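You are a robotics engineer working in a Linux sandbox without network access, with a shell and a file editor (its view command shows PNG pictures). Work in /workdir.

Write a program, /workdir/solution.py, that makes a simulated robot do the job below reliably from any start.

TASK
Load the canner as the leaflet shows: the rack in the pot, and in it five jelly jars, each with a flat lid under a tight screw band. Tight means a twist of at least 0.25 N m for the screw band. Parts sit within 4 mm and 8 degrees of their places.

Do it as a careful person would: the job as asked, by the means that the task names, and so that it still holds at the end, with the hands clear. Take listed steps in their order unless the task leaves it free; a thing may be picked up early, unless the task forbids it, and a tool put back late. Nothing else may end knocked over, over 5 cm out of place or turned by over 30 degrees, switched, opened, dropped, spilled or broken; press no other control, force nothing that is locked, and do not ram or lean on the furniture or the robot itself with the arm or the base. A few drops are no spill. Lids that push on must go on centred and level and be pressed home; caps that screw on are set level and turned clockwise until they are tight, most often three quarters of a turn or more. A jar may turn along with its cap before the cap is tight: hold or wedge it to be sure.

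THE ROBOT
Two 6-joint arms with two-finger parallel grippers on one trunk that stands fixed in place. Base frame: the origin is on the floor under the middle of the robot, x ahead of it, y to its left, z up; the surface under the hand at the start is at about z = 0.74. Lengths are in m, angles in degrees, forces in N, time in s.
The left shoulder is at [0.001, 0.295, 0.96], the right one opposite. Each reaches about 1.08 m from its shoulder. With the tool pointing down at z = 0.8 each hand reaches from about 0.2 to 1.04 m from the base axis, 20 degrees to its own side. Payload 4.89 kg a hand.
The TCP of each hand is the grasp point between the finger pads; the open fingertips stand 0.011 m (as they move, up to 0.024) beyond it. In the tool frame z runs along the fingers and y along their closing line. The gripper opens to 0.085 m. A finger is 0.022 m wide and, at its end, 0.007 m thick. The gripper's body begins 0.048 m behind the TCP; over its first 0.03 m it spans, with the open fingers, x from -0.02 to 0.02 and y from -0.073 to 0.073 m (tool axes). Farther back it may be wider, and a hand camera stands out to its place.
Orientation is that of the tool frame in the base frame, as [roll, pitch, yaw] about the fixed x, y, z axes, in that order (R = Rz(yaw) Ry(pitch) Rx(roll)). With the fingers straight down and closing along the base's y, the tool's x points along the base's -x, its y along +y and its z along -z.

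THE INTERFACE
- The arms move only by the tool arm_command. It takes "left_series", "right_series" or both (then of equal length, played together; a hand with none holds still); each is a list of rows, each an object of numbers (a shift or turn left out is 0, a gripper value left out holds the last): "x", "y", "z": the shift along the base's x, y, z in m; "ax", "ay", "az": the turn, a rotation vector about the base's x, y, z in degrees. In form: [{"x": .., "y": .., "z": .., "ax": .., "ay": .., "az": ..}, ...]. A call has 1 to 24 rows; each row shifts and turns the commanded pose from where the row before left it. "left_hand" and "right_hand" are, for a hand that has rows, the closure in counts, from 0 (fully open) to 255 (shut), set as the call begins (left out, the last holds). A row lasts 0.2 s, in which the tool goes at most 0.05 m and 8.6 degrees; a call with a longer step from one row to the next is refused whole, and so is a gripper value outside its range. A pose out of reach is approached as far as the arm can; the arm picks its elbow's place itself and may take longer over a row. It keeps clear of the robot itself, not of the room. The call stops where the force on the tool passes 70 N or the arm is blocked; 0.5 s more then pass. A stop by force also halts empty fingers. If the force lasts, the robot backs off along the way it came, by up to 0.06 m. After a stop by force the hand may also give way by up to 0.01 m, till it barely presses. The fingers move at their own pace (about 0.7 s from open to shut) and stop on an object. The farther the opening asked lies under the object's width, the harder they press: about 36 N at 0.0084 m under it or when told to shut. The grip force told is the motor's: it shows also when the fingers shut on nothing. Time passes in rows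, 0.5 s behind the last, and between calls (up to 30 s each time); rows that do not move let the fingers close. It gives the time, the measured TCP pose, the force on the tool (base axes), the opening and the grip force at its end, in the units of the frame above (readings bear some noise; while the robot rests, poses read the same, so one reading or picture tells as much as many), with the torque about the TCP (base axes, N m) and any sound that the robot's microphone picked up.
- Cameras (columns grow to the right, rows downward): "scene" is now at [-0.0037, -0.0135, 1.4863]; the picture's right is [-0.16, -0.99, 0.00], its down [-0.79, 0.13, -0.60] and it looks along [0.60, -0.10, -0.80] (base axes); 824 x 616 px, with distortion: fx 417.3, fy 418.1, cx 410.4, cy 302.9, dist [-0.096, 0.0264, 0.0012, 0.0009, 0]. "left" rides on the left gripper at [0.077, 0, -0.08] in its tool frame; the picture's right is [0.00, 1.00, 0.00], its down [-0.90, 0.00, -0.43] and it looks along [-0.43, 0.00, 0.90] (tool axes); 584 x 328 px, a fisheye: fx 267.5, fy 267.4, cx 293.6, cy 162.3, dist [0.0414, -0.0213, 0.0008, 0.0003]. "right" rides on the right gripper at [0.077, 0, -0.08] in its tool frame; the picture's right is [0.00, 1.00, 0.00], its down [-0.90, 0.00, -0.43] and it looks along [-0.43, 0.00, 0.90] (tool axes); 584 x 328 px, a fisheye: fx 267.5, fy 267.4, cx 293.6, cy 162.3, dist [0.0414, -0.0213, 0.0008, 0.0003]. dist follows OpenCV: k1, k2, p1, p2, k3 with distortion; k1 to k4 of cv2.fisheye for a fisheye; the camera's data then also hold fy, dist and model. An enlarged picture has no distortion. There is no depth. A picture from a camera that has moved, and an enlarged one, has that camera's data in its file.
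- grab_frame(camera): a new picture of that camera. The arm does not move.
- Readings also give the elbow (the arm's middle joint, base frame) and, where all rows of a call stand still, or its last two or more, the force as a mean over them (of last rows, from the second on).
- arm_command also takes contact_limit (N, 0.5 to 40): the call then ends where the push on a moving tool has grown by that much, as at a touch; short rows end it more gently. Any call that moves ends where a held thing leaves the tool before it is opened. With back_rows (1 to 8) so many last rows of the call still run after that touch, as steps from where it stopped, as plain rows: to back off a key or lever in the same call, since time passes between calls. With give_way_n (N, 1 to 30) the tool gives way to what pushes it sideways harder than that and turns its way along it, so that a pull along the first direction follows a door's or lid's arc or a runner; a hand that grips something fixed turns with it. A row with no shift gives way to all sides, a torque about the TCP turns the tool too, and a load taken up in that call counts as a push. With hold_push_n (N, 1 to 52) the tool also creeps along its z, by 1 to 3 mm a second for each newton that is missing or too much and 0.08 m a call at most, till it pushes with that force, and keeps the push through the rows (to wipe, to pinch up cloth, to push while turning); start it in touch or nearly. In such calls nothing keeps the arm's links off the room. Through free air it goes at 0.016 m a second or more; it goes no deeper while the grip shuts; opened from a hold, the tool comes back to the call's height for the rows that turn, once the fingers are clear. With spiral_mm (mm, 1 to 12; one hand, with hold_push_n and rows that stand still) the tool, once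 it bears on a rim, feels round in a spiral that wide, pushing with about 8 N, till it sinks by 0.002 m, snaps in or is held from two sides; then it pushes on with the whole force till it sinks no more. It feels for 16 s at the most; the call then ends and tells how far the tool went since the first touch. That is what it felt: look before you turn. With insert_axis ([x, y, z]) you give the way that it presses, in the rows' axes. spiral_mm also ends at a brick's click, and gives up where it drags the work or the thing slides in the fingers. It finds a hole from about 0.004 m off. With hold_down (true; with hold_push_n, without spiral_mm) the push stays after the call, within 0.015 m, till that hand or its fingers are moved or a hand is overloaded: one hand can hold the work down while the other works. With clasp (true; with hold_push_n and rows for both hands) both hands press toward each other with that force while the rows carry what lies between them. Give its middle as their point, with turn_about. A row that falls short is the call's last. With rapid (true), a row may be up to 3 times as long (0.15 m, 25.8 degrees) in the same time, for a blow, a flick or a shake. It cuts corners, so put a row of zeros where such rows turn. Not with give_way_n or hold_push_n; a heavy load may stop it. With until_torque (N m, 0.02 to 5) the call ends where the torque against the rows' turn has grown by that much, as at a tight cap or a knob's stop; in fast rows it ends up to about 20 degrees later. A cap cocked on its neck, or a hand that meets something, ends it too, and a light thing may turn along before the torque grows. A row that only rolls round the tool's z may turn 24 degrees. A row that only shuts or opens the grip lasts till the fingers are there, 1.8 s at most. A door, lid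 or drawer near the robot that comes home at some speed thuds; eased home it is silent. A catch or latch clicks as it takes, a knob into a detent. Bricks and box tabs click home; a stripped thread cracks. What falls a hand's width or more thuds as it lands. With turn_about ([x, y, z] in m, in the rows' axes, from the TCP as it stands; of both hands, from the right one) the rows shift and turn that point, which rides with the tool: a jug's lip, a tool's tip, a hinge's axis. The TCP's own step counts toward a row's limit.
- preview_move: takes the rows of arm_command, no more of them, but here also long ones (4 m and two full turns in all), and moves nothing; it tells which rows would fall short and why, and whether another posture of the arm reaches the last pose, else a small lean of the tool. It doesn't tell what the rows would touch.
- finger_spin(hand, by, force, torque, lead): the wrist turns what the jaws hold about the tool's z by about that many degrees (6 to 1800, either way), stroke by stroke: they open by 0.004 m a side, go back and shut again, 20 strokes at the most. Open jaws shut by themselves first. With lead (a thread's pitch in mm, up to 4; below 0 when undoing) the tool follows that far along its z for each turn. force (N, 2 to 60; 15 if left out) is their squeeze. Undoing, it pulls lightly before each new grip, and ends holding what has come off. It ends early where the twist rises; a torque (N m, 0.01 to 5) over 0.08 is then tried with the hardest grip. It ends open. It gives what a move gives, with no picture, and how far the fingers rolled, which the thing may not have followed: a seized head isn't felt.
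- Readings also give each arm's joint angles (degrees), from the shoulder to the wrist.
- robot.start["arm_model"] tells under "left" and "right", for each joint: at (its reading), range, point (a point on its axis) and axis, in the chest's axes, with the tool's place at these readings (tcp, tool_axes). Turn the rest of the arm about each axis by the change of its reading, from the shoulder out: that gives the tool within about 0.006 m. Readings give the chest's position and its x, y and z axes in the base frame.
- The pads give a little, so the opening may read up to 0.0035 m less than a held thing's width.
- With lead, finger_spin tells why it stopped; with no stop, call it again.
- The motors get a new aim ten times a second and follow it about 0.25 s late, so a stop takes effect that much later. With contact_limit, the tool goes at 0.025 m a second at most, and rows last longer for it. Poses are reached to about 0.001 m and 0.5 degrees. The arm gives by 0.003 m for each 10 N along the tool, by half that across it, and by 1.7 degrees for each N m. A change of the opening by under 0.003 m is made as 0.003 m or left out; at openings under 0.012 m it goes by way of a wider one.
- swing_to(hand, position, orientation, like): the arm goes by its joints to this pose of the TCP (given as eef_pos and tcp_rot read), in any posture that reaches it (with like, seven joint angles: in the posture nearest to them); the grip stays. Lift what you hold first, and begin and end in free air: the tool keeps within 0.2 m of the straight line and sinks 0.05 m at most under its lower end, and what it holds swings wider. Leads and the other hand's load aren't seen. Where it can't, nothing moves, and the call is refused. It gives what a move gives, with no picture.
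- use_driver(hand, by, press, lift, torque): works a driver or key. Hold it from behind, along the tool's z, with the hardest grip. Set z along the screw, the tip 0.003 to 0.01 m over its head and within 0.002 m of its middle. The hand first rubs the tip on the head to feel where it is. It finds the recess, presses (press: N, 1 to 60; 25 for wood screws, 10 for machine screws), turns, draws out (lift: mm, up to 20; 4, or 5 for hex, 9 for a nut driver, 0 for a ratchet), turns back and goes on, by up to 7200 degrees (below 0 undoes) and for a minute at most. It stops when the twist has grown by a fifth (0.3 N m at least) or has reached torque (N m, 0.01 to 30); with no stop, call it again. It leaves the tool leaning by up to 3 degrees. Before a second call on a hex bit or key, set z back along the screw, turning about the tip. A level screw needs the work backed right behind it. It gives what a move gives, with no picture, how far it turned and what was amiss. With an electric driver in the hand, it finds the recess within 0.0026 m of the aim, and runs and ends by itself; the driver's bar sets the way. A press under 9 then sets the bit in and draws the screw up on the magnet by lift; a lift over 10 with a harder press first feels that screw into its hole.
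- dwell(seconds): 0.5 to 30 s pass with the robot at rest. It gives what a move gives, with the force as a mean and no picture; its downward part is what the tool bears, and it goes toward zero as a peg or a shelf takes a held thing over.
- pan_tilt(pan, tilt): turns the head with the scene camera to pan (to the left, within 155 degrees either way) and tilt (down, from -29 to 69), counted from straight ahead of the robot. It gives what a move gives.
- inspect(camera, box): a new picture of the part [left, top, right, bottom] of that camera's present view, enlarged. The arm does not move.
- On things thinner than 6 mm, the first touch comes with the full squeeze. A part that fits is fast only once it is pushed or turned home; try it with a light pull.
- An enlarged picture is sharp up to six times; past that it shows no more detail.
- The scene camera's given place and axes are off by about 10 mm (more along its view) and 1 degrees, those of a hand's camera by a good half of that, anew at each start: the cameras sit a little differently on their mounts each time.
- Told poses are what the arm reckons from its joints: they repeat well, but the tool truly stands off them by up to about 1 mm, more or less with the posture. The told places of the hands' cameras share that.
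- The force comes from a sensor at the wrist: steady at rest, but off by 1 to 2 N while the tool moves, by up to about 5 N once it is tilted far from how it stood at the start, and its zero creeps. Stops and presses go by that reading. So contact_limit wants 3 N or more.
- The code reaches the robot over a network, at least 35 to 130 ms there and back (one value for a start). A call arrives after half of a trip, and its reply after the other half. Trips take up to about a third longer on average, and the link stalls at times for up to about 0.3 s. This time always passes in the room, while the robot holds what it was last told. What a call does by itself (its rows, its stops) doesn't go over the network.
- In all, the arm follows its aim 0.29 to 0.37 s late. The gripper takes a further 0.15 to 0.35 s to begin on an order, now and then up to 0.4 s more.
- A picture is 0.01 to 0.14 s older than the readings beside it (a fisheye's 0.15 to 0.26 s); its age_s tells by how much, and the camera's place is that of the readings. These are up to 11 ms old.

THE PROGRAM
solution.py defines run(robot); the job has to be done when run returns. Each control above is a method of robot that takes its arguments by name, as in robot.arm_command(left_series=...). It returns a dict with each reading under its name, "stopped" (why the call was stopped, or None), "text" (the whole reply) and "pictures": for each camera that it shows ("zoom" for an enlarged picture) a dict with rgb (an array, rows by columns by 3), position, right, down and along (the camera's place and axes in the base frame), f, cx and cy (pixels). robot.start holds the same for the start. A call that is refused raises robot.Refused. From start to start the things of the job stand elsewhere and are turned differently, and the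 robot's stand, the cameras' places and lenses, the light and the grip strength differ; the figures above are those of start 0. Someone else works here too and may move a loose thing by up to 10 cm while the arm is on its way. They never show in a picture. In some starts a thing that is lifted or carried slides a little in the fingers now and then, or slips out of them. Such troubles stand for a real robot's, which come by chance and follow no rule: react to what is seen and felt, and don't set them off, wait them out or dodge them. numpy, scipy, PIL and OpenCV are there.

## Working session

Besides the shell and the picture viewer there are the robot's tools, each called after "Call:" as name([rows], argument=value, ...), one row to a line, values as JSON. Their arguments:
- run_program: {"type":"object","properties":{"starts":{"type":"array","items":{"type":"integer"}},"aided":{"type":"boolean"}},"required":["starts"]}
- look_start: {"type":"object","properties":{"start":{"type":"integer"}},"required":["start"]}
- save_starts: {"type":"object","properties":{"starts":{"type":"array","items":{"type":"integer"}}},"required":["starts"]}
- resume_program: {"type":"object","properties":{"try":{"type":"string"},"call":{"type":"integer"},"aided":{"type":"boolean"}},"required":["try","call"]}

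Start 0 reads:
clock: 0.0
left_eef_pos: [0.5595, 0.0347, 1.0737]
left_tcp_rot: [179.9, 0.0, 180.0]
left_force: [0.0, 0.0, 0.0]
left_wrist_torque: [0.0, 0.0, 0.0]
left_width: 0.0852
left_gripper_force: 0.1
left_joint angles: [25.4, 17.5, 0.0, 79.8, 97.2, 90.0, 25.4]
left_elbow: [0.1719, 0.3589, 1.3651]
right_eef_pos: [0.549, -0.4178, 1.1136]
right_tcp_rot: [-180.0, 0.0, -180.0]
right_force: [0.0, 0.0, 0.0]
right_wrist_torque: [0.0, 0.0, 0.0]
right_width: 0.0852
right_gripper_force: 0.1
right_joint angles: [-15.7, -2.8, 0.0, 97.0, 94.2, 90.0, -15.7]
right_elbow: [0.0418, -0.4078, 1.3851]
chest position: [0.0, -0.0, 0.9598]
chest axes: [[1.0, 0.0, 0.0], [0.0, 1.0, 0.0], [0.0, 0.0, 1.0]]
head pan, tilt: [-9.3, 52.9]
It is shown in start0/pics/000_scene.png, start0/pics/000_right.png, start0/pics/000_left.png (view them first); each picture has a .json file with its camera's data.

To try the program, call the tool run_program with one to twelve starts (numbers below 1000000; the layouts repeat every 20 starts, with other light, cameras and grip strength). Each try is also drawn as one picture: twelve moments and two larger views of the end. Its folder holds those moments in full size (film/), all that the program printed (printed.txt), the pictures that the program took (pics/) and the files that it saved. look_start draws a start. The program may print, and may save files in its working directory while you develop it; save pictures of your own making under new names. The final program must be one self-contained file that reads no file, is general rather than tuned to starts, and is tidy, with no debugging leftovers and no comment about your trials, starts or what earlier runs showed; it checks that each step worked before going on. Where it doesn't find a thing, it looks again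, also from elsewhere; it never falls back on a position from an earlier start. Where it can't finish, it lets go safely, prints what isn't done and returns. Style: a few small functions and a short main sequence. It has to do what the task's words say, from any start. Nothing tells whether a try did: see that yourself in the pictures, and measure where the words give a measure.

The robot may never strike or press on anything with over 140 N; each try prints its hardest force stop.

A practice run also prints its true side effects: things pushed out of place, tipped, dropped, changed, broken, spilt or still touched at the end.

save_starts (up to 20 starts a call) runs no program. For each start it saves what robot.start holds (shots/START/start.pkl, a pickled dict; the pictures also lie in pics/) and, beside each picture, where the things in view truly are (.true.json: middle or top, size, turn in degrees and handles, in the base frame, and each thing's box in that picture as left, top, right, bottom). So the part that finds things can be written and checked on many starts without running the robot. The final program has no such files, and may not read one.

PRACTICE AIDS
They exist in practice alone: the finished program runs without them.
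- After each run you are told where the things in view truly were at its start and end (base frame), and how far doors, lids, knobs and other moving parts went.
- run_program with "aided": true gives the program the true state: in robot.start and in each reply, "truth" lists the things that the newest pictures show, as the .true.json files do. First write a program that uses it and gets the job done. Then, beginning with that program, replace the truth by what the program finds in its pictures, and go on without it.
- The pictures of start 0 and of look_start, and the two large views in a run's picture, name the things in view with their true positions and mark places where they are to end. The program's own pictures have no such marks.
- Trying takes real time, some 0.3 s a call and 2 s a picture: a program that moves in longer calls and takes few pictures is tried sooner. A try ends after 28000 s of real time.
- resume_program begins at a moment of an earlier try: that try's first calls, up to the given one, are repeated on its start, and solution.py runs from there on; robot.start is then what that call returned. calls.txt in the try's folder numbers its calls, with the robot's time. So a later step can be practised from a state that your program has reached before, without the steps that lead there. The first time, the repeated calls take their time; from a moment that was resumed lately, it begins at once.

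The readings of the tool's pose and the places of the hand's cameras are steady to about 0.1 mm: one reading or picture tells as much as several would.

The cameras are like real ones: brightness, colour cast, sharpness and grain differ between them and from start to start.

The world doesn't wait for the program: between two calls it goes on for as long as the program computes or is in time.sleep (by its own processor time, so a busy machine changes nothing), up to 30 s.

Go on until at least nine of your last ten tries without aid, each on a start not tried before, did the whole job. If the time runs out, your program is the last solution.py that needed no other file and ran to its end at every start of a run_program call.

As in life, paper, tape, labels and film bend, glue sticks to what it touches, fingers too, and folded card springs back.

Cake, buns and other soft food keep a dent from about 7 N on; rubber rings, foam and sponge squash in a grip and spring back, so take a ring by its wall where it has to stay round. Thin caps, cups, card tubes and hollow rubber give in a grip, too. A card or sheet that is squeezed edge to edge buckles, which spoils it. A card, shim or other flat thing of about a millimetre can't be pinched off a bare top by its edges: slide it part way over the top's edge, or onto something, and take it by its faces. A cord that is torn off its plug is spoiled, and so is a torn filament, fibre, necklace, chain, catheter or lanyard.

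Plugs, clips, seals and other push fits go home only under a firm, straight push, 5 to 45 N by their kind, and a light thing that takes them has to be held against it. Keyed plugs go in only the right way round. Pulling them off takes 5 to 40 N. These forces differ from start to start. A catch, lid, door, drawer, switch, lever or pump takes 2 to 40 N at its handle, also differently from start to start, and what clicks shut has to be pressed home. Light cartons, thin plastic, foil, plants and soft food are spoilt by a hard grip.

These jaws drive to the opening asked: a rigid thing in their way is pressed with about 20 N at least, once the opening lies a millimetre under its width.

```bash
cd /workdir; ls -laR . | head -50; nproc; python3 -c "import cv2, scipy, numpy; print(cv2.__version__, scipy.__version__, numpy.__version__)"; cat start0/pics/*.json
```

```text
.:
total 16
drwxr-xr-x  4 agent agent 4096 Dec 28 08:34 .
drwxr-xr-x 22 root  root  4096 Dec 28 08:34 ..
drwxr-xr-x  2 agent agent 4096 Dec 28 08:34 pics
drwxr-xr-x  3 agent agent 4096 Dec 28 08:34 start0

./pics:
total 8
drwxr-xr-x 2 agent agent 4096 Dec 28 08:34 .
drwxr-xr-x 4 agent agent 4096 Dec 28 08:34 ..

./start0:
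total 12
drwxr-xr-x 3 agent agent 4096 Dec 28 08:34 .
drwxr-xr-x 4 agent agent 4096 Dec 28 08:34 ..
drwxr-xr-x 2 agent agent 4096 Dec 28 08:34 pics

./start0/pics:
total 1328
drwxr-xr-x 2 agent agent   4096 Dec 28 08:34 .
drwxr-xr-x 3 agent agent   4096 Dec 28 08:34 ..
-rw-r--r-- 1 agent agent    272 Jan  1  1970 000_left.json
-rw-r--r-- 1 agent agent 308224 Jan  1  1970 000_left.png
-rw-r--r-- 1 agent agent    274 Jan  1  1970 000_right.json
-rw-r--r-- 1 agent agent 330844 Jan  1  1970 000_right.png
-rw-r--r-- 1 agent agent    276 Jan  1  1970 000_scene.json
-rw-r--r-- 1 agent agent 693377 Jan  1  1970 000_scene.png
2
4.12.0 1.16.1 2.3.5
{"position": [0.483, 0.0345, 1.1527], "right": [-0.0009, 1.0, -0.0007], "down": [0.9033, 0.0011, 0.4291], "along": [0.4291, -0.0002, -0.9033], "f": 267.5, "cx": 293.6, "cy": 162.3, "fy": 267.4, "dist": [0.0414, -0.0213, 0.0008, 0.0003], "model": "fisheye", "age_s": 0.242}{"position": [0.4723, -0.4184, 1.1923], "right": [-0.0011, 1.0, -0.0009], "down": [0.9032, 0.0014, 0.4293], "along": [0.4293, -0.0004, -0.9032], "f": 267.5, "cx": 293.6, "cy": 162.3, "fy": 267.4, "dist": [0.0414, -0.0213, 0.0008, 0.0003], "model": "fisheye", "age_s": 0.222}{"position": [-0.0037, -0.0135, 1.4863], "right": [-0.1619, -0.9868, 0.0], "down": [-0.787, 0.1291, -0.6032], "along": [0.5953, -0.0977, -0.7976], "f": 417.3, "cx": 410.4, "cy": 302.9, "fy": 418.1, "dist": [-0.096, 0.0264, 0.0012, 0.0009, 0], "model": "radial", "age_s": 0.02}
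```

View /workdir/start0/pics/000_scene.png

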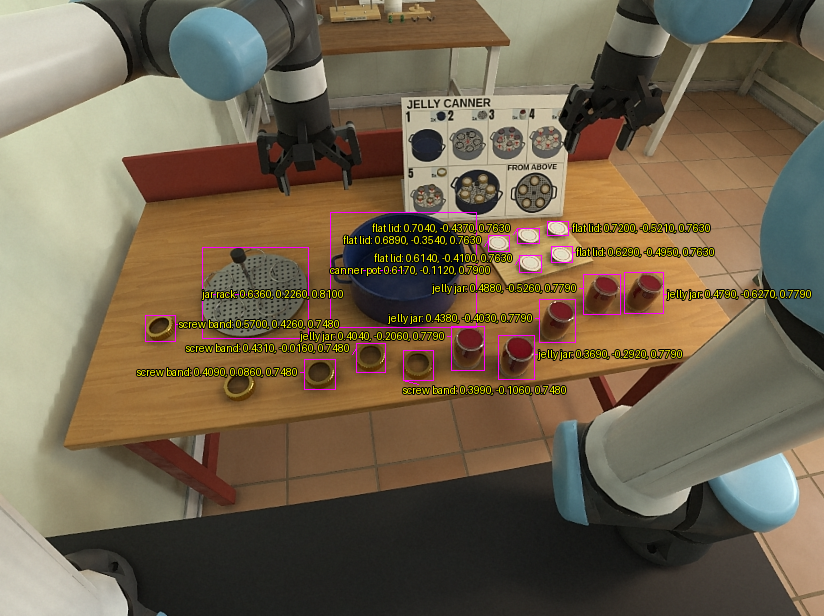

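View /workdir/start0/pics/000_right.png

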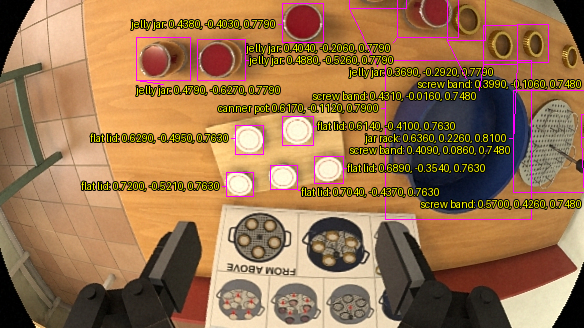

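View /workdir/start0/pics/000_left.png

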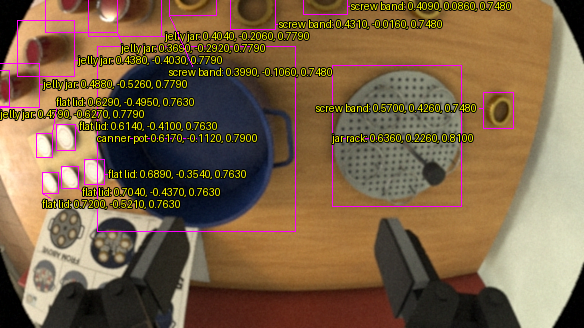

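Call:
save_starts(starts=[0,1,2,3,4,5,6,7,8,9,10,11,12,13,14,15,16,17,18,19])

```text
shots/0: start.pkl, pics/000_scene.true.json, pics/000_right.true.json, pics/000_left.true.json
shots/1: start.pkl, pics/000_scene.true.json, pics/000_right.true.json, pics/000_left.true.json
shots/2: start.pkl, pics/000_scene.true.json, pics/000_right.true.json, pics/000_left.true.json
shots/3: start.pkl, pics/000_scene.true.json, pics/000_right.true.json, pics/000_left.true.json
shots/4: start.pkl, pics/000_scene.true.json, pics/000_right.true.json, pics/000_left.true.json
shots/5: start.pkl, pics/000_scene.true.json, pics/000_right.true.json, pics/000_left.true.json
shots/6: start.pkl, pics/000_scene.true.json, pics/000_right.true.json, pics/000_left.true.json
shots/7: start.pkl, pics/000_scene.true.json, pics/000_right.true.json, pics/000_left.true.json
shots/8: start.pkl, pics/000_scene.true.json, pics/000_right.true.json, pics/000_left.true.json
shots/9: start.pkl, pics/000_scene.true.json, pics/000_right.true.json, pics/000_left.true.json
shots/10: start.pkl, pics/000_scene.true.json, pics/000_right.true.json, pics/000_left.true.json
shots/11: start.pkl, pics/000_scene.true.json, pics/000_right.true.json, pics/000_left.true.json
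shots/12: start.pkl, pics/000_scene.true.json, pics/000_right.true.json, pics/000_left.true.json
shots/13: start.pkl, pics/000_scene.true.json, pics/000_right.true.json, pics/000_left.true.json
shots/14: start.pkl, pics/000_scene.true.json, pics/000_right.true.json, pics/000_left.true.json
shots/15: start.pkl, pics/000_scene.true.json, pics/000_right.true.json, pics/000_left.true.json
shots/16: start.pkl, pics/000_scene.true.json, pics/000_right.true.json, pics/000_left.true.json
shots/17: start.pkl, pics/000_scene.true.json, pics/000_right.true.json, pics/000_left.true.json
shots/18: start.pkl, pics/000_scene.true.json, pics/000_right.true.json, pics/000_left.true.json
shots/19: start.pkl, pics/000_scene.true.json, pics/000_right.true.json, pics/000_left.true.json
```

```bash
cd /workdir; cat > solution.py <<'E'
import pickle
def run(robot):
    print(robot.start['text'])
    print({k:v for k,v in robot.start.items() if k not in ('pictures','text')})
    r=robot.inspect(camera='scene', box=[395,90,575,225])
    print(r['text'])
    r=robot.inspect(camera='scene', box=[400,105,490,165])
    r=robot.inspect(camera='scene', box=[480,105,570,165])
    r=robot.inspect(camera='scene', box=[400,160,505,220])
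    r=robot.inspect(camera='scene', box=[490,160,580,220])
    r=robot.inspect(camera='scene', box=[190,235,320,345])
    r=robot.inspect(camera='scene', box=[320,200,490,335])
    r=robot.inspect(camera='scene', box=[470,210,600,290])
    r=robot.inspect(camera='scene', box=[390,320,500,390])
    print({k:v for k,v in r['pictures']['zoom'].items() if k!='rgb'}, r['pictures']['zoom']['rgb'].shape)
E
```

```text
(no output)
```

Call:
run_program(starts=[0], aided=true)

```text
start 0: the program ran to its end; ended at 1 s after 9 calls; force stops 0; side effects: none; picture: runs/002_start0/film.png
truly, at the start (base frame, m): canner pot middle [0.617, -0.112, 0.79], turned -86.0 degrees; jar rack middle [0.636, 0.226, 0.81], turned -86.0 degrees; jelly jar middle [0.404, -0.206, 0.779], turned -89.0 degrees; flat lid middle [0.689, -0.354, 0.763], turned -80.0 degrees; jelly jar middle [0.369, -0.292, 0.779], turned 113.0 degrees; flat lid middle [0.704, -0.437, 0.763], turned -80.0 degrees; jelly jar middle [0.438, -0.403, 0.779], turned -143.0 degrees; flat lid middle [0.72, -0.521, 0.763], turned -80.0 degrees; jelly jar middle [0.488, -0.526, 0.779], turned 44.0 degrees; flat lid middle [0.614, -0.41, 0.763], turned -80.0 degrees; jelly jar middle [0.479, -0.627, 0.779], turned -16.0 degrees; flat lid middle [0.629, -0.495, 0.763], turned -80.0 degrees; screw band middle [0.399, -0.106, 0.748], turned -105.0 degrees; screw band middle [0.431, -0.016, 0.748], turned -91.0 degrees; screw band middle [0.409, 0.086, 0.748], turned 26.0 degrees; screw band middle [0.57, 0.426, 0.748], turned 94.0 degrees
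truly, at the end (base frame, m): canner pot middle [0.617, -0.112, 0.79], turned -86.0 degrees; jar rack middle [0.636, 0.226, 0.81], turned -86.0 degrees; jelly jar middle [0.404, -0.206, 0.779], turned -89.0 degrees; flat lid middle [0.689, -0.354, 0.763], turned -80.0 degrees; jelly jar middle [0.369, -0.292, 0.779], turned 113.0 degrees; flat lid middle [0.704, -0.437, 0.763], turned -80.0 degrees; jelly jar middle [0.438, -0.403, 0.779], turned -143.0 degrees; flat lid middle [0.72, -0.521, 0.763], turned -80.0 degrees; jelly jar middle [0.488, -0.526, 0.779], turned 44.0 degrees; flat lid middle [0.614, -0.41, 0.763], turned -80.0 degrees; jelly jar middle [0.479, -0.627, 0.779], turned -16.0 degrees; flat lid middle [0.629, -0.495, 0.763], turned -80.0 degrees; screw band middle [0.399, -0.106, 0.748], turned -105.0 degrees; screw band middle [0.431, -0.016, 0.748], turned -91.0 degrees; screw band middle [0.409, 0.086, 0.748], turned 26.0 degrees; screw band middle [0.57, 0.426, 0.748], turned 94.0 degrees
tilt': 0, 'foot_top_z': [0.74, 0.818]}, {'name': 'flat lid', 'centre': [0.629, -0.495, 0.763], 'size': [0.052, 0.052, 0.002], 'yaw': -80.0, 'tilt': 0, 'foot_top_z': [0.762, 0.764]}, {'name': 'screw band', 'centre': [0.399, -0.106, 0.748], 'size': [0.059, 0.059, 0.016], 'yaw': -105.0, 'tilt': 0, 'foot_top_z': [0.74, 0.756]}, {'name': 'screw band', 'centre': [0.431, -0.016, 0.748], 'size': [0.059, 0.059, 0.016], 'yaw': -91.0, 'tilt': 0, 'foot_top_z': [0.74, 0.756]}, {'name': 'screw band', 'centre': [0.409, 0.086, 0.748], 'size': [0.059, 0.059, 0.016], 'yaw': 26.0, 'tilt': 0, 'foot_top_z': [0.74, 0.756]}, {'name': 'screw band', 'centre': [0.57, 0.426, 0.748], 'size': [0.059, 0.059, 0.016], 'yaw': 94.0, 'tilt': 0, 'foot_top_z': [0.74, 0.756]}], 'arm_model': {'left':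 {'at': [25.4, 17.48, 0.0, 79.79, 97.21, 90.03, 25.38], 'range': [[-170.0, 170.0], [-95.0, 112.0], [0.0, 0.0], [2.0, 164.0], [-66.0, 273.0], [-170.0, 170.0], [-175.0, 175.0]], 'point': [[0.06, 0.42, 0.0], [0.0008, 0.2953, 0.0], [0.0008, 0.2953, 0.0], [0.1723, 0.3589, 0.4054], [0.5236, 0.1921, 0.3558], [0.4691, 0.0774, 0.3558], [0.5594, 0.0346, 0.2557]], 'axis': [[0.0, 0.0, -1.0], [0.4289, 0.9033, 0.0], [0.0, 0.0, 0.0], [0.4289, 0.9033, 0.0], [-0.4289, -0.9033, 0.0], [0.9033, -0.4289, -0.001], [0.0007, -0.0009, 1.0]], 'slides': [False, False, False, False, False, False, False], 'tcp': [0.5593, 0.0347, 0.1136], 'tool_axes': [[-1.0, 0.0003, 0.0007], [0.0003, 1.0, 0.0009], [-0.0007, 0.0009, -1.0]]}, 'right': {'at': [-15.66, -2.76, 0.0, 96.99, 94.2, 89.96, -15.66], 'range': [[-170.0, 170.0], [-95.0, 112.0], [0.0, 0.0], [2.0, 164.0], [-66.0, 273.0], [-170.0, 170.0], [-175.0, 175.0]], 'point': [[0.06, -0.42, 0.0], [0.0972, -0.2871, 0.0], [0.0972, -0.2871, 0.0], [0.0422, -0.4077, 0.4245], [0.4186, -0.5133, 0.3956], [0.4529, -0.391, 0.3956], [0.5491, -0.4179, 0.2955]], 'axis': [[0.0, 0.0, 1.0], [0.2699, 0.9629, 0.0], [0.0, 0.0, 0.0], [0.2699, 0.9629, 0.0], [-0.2699, -0.9629, 0.0], [-0.9629, 0.2699, 0.0006], [-0.0004, 0.0008, -1.0]], 'slides': [False, False, False, False, False, False, False], 'tcp': [0.5491, -0.4178, 0.1535], 'tool_axes': [[-1.0, -0.0001, 0.0004], [-0.0001, 1.0, 0.0008], [-0.0004, 0.0008, -1.0]]}}}
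4.28 times; it has an f, cx and cy of its own
{'position': array([-0.0037, -0.0135,  1.4863]), 'right': array([-0.1619, -0.9868,  0.    ]), 'down': array([-0.787 ,  0.1291, -0.6032]), 'along': array([ 0.5953, -0.0977, -0.7976]), 'f': 3102.8, 'cx': 152.5, 'cy': -82.3, 'age_s': 0.032} (613, 824, 3)
```

```bash
cd /workdir; ls -R runs | head -50; head -c 6000 runs/002_start0/printed.txt; echo; cat shots/0/pics/000_scene.true.json | head -c 2500
```

```text
runs:
002_start0

runs/002_start0:
calls.txt
film
film.png
pics
printed.txt
solution.py

runs/002_start0/film:
00_0s.png
01_0s.png
02_0s.png
03_0s.png
04_0s.png
05_0s.png
06_1s.png
07_1s.png
08_1s.png
09_1s.png
10_1s.png
11_1s.png

runs/002_start0/pics:
000_left.json
000_left.png
000_right.json
000_right.png
000_scene.json
000_scene.png
001_zoom.json
001_zoom.png
002_zoom.json
002_zoom.png
003_zoom.json
003_zoom.png
004_zoom.json
004_zoom.png
005_zoom.json
005_zoom.png
006_zoom.json
006_zoom.png
007_zoom.json
007_zoom.png
008_zoom.json
008_zoom.png
009_zoom.json
009_zoom.png
clock: 0.0
left_eef_pos: [0.5595, 0.0347, 1.0737]
left_tcp_rot: [179.9, 0.0, 180.0]
left_force: [0.0, 0.0, 0.0]
left_wrist_torque: [0.0, 0.0, 0.0]
left_width: 0.0852
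left_gripper_force: 0.1
left_joint angles: [25.4, 17.5, 0.0, 79.8, 97.2, 90.0, 25.4]
left_elbow: [0.1719, 0.3589, 1.3651]
right_eef_pos: [0.549, -0.4178, 1.1136]
right_tcp_rot: [-180.0, 0.0, -180.0]
right_force: [0.0, 0.0, 0.0]
right_wrist_torque: [0.0, 0.0, 0.0]
right_width: 0.0852
right_gripper_force: 0.1
right_joint angles: [-15.7, -2.8, 0.0, 97.0, 94.2, 90.0, -15.7]
right_elbow: [0.0418, -0.4078, 1.3851]
chest position: [0.0, -0.0, 0.9598]
chest axes: [[1.0, 0.0, 0.0], [0.0, 1.0, 0.0], [0.0, 0.0, 1.0]]
head pan, tilt: [-9.3, 52.9]
{'stopped': None, 'clock': 0.0, 'left_eef_pos': [0.5595, 0.0347, 1.0737], 'left_tcp_rot': [179.9, 0.0, 180.0], 'left_force': [0.0, 0.0, 0.0], 'left_wrist_torque': [0.0, 0.0, 0.0], 'left_width': 0.0852, 'left_gripper_force': 0.1, 'left_joint angles': [25.4, 17.5, 0.0, 79.8, 97.2, 90.0, 25.4], 'left_elbow': [0.1719, 0.3589, 1.3651], 'right_eef_pos': [0.549, -0.4178, 1.1136], 'right_tcp_rot': [-180.0, 0.0, -180.0], 'right_force': [0.0, 0.0, 0.0], 'right_wrist_torque': [0.0, 0.0, 0.0], 'right_width': 0.0852, 'right_gripper_force': 0.1, 'right_joint angles': [-15.7, -2.8, 0.0, 97.0, 94.2, 90.0, -15.7], 'right_elbow': [0.0418, -0.4078, 1.3851], 'chest position': [0.0, -0.0, 0.9598], 'chest axes': [[1.0, 0.0, 0.0], [0.0, 1.0, 0.0], [0.0, 0.0, 1.0]], 'head pan, tilt': [-9.3, 52.9], 'truth': [{'name': 'canner pot', 'centre': [0.617, -0.112, 0.79], 'size': [0.304, 0.254, 0.101], 'yaw': -86.0, 'tilt': 0, 'foot_top_z': [0.74, 0.841]}, {'name': 'jar rack', 'centre': [0.636, 0.226, 0.81], 'size': [0.236, 0.236, 0.14], 'yaw': -86.0, 'tilt': 0, 'foot_top_z': [0.74, 0.88]}, {'name': 'jelly jar', 'centre': [0.404, -0.206, 0.779], 'size': [0.058, 0.058, 0.078], 'yaw': -89.0, 'tilt': 0, 'foot_top_z': [0.74, 0.818]}, {'name': 'flat lid', 'centre': [0.689, -0.354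, 0.763], 'size': [0.052, 0.052, 0.002], 'yaw': -80.0, 'tilt': 0, 'foot_top_z': [0.762, 0.764]}, {'name': 'jelly jar', 'centre': [0.369, -0.292, 0.779], 'size': [0.058, 0.058, 0.078], 'yaw': 113.0, 'tilt': 0, 'foot_top_z': [0.74, 0.818]}, {'name': 'flat lid', 'centre': [0.704, -0.437, 0.763], 'size': [0.052, 0.052, 0.002], 'yaw': -80.0, 'tilt': 0, 'foot_top_z': [0.762, 0.764]}, {'name': 'jelly jar', 'centre': [0.438, -0.403, 0.779], 'size': [0.058, 0.058, 0.078], 'yaw': -143.0, 'tilt': 0, 'foot_top_z': [0.74, 0.818]}, {'name': 'flat lid', 'centre': [0.72, -0.521, 0.763], 'size': [0.052, 0.052, 0.002], 'yaw': -80.0, 'tilt': 0, 'foot_top_z': [0.762, 0.764]}, {'name': 'jelly jar', 'centre': [0.488, -0.526, 0.779], 'size': [0.058, 0.058, 0.078], 'yaw': 44.0, 'tilt': 0, 'foot_top_z': [0.74, 0.818]}, {'name': 'flat lid', 'centre': [0.614, -0.41, 0.763], 'size': [0.052, 0.052, 0.002], 'yaw': -80.0, 'tilt': 0, 'foot_top_z': [0.762, 0.764]}, {'name': 'jelly jar', 'centre': [0.479, -0.627, 0.779], 'size': [0.058, 0.058, 0.078], 'yaw': -16.0, 'tilt': 0, 'foot_top_z': [0.74, 0.818]}, {'name': 'flat lid', 'centre': [0.629, -0.495, 0.763], 'size': [0.052, 0.052, 0.002], 'yaw': -80.0, 'tilt': 0, 'foot_top_z': [0.762, 0.764]}, {'name': 'screw band', 'centre': [0.399, -0.106, 0.748], 'size': [0.059, 0.059, 0.016], 'yaw': -105.0, 'tilt': 0, 'foot_top_z': [0.74, 0.756]}, {'name': 'screw band', 'centre': [0.431, -0.016, 0.748], 'size': [0.059, 0.059, 0.016], 'yaw': -91.0, 'tilt': 0, 'foot_top_z': [0.74, 0.756]}, {'name': 'screw band', 'centre': [0.409, 0.086, 0.748], 'size': [0.059, 0.059, 0.016], 'yaw': 26.0, 'tilt': 0, 'foot_top_z': [0.74, 0.756]}, {'name': 'screw band', 'centre': [0.57, 0.426, 0.748], 'size': [0.059, 0.059, 0.016], 'yaw': 94.0, 'tilt': 0, 'foot_top_z': [0.74, 0.756]}], 'arm_model':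 {'left': {'at': [25.4, 17.48, 0.0, 79.79, 97.21, 90.03, 25.38], 'range': [[-170.0, 170.0], [-95.0, 112.0], [0.0, 0.0], [2.0, 164.0], [-66.0, 273.0], [-170.0, 170.0], [-175.0, 175.0]], 'point': [[0.06, 0.42, 0.0], [0.0008, 0.2953, 0.0], [0.0008, 0.2953, 0.0], [0.1723, 0.3589, 0.4054], [0.5236, 0.1921, 0.3558], [0.4691, 0.0774, 0.3558], [0.5594, 0.0346, 0.2557]], 'axis': [[0.0, 0.0, -1.0], [0.4289, 0.9033, 0.0], [0.0, 0.0, 0.0], [0.4289, 0.9033, 0.0], [-0.4289, -0.9033, 0.0], [0.9033, -0.4289, -0.001], [0.0007, -0.0009, 1.0]], 'slides': [False, False, False, False, False, False, False], 'tcp': [0.5593, 0.0347, 0.1136], 'tool_axes': [[-1.0, 0.0003, 0.0007], [0.0003, 1.0, 0.0009], [-0.0007, 0.0009, -1.0]]}, 'right': {'at': [-15.66, -2.76, 0.0, 96.99, 94.2, 89.96, -15.66], 'range': [[-170.0, 170.0], [-95.0, 112.0], [0.0, 0.0], [2.0, 164.0], [-66.0, 273.0], [-170.0, 170.0], [-175.0, 175.0]], 'point': [[0.06, -0.42, 0.0], [0.0972, -0.2871, 0.0], [0.0972, -0.2871, 0.0], [0.0422, -0.4077, 0.4245], [0.4186, -0.5133, 0.3956], [0.4529, -0.391, 0.3956], [0.5491, -0.4179, 0.2955]], 'axis': [[0.0, 0.0, 1.0], [0.2699, 0.9629, 0.0], [0.0, 0.0, 0.0], [0.2699, 0.9629, 0.0], [-0.2699, -0.9629, 0.0], [-0.9629, 0.2699, 0.0006], [-0.0004, 0.0008, -1.0]], 'slides': [False, False, False, False, False, False, False], 'tcp': [0.5491, -0.4178, 0.1535], 'tool_axes': [[-1.0, -0.0001, 0.0004], [-0.0001, 1.0, 0.0008], [-0.0004, 0.0008, -1.0]]}}}
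4.28 times; it has an f, cx and cy of its own
{'position': array([-0.0037, -0.0135,  1.4863]), 'right': array([-0.1619, -0.9868,  0.    ]), 'down': array([-0.787 ,  0.1291, -0.6032]), 'along': array([ 0.5953, -0.0977, -0.7976]), 'f': 3102.8, 'cx': 152.5, 'cy': -82.3, 'age_s': 0.032} (613, 824, 3)

{"time_s": 0.0, "things": [{"name": "canner pot", "centre": [0.617, -0.112, 0.79], "size": [0.304, 0.254, 0.101], "yaw": -86.0, "tilt": 0, "foot_top_z": [0.74, 0.841], "box": [330, 212, 476, 327]}, {"name": "jar rack", "centre": [0.636, 0.226, 0.81], "size": [0.236, 0.236, 0.14], "yaw": -86.0, "tilt": 0, "foot_top_z": [0.74, 0.88], "box": [202, 247, 308, 338]}, {"name": "jelly jar", "centre": [0.404, -0.206, 0.779], "size": [0.058, 0.058, 0.078], "yaw": -89.0, "tilt": 0, "foot_top_z": [0.74, 0.818], "box": [451, 326, 484, 370]}, {"name": "flat lid", "centre": [0.689, -0.354, 0.763], "size": [0.052, 0.052, 0.002], "yaw": -80.0, "tilt": 0, "foot_top_z": [0.762, 0.764], "box": [488, 235, 509, 251]}, {"name": "jelly jar", "centre": [0.369, -0.292, 0.779], "size": [0.058, 0.058, 0.078], "yaw": 113.0, "tilt": 0, "foot_top_z": [0.74, 0.818], "box": [498, 335, 534, 379]}, {"name": "flat lid", "centre": [0.704, -0.437, 0.763], "size": [0.052, 0.052, 0.002], "yaw": -80.0, "tilt": 0, "foot_top_z": [0.762, 0.764], "box": [517, 228, 539, 243]}, {"name": "jelly jar", "centre": [0.438, -0.403, 0.779], "size": [0.058, 0.058, 0.078], "yaw": -143.0, "tilt": 0, "foot_top_z": [0.74, 0.818], "box": [539, 299, 575, 342]}, {"name": "flat lid", "centre": [0.72, -0.521, 0.763], "size": [0.052, 0.052, 0.002], "yaw": -80.0, "tilt": 0, "foot_top_z": [0.762, 0.764], "box": [547, 221, 568, 235]}, {"name": "jelly jar", "centre": [0.488, -0.526, 0.779], "size": [0.058, 0.058, 0.078], "yaw": 44.0, "tilt": 0, "foot_top_z":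 [0.74, 0.818], "box": [583, 274, 620, 314]}, {"name": "flat lid", "centre": [0.614, -0.41, 0.763], "size": [0.052, 0.052, 0.002], "yaw": -80.0, "tilt": 0, "foot_top_z": [0.762, 0.764], "box": [519, 255, 541, 272]}, {"name": "jelly jar", "centre": [0.479, -0.627, 0.779], "size": [0.058, 0.058, 0.078], "yaw": -16.0, "tilt": 0, "foot_top_z": [0.74, 0.818], "box": [624, 272, 663, 313]}, {"name": "flat lid", "centre": [0.629, -0.495, 0.763], "size": [0.052, 0.052, 0.002], "yaw": -80.0, "tilt": 0, "foot_top_z": [0.762, 0.764], "box": [551, 246, 572, 262]}, {"name": "screw band", "centre": [0.399, -0.106, 0.748], "size": [0.059, 0.059, 0.016], "yaw": -105.0, "tilt": 0, "foot_top_z": [0.74, 0.756], "box": [403, 350, 433, 380]}, {"name": "screw band", "centre": [0.431, -0.016, 0.748], "size": [0.059, 0.059, 0.016], "yaw": -91.0, "tilt": 0, "foot_top_z": [0.74, 0.756], "box": [356, 343, 385, 372]}, {"name": "screw band", "centre": [0.409, 0.086, 0.748], "size": [0.059, 0.059, 0.01
```

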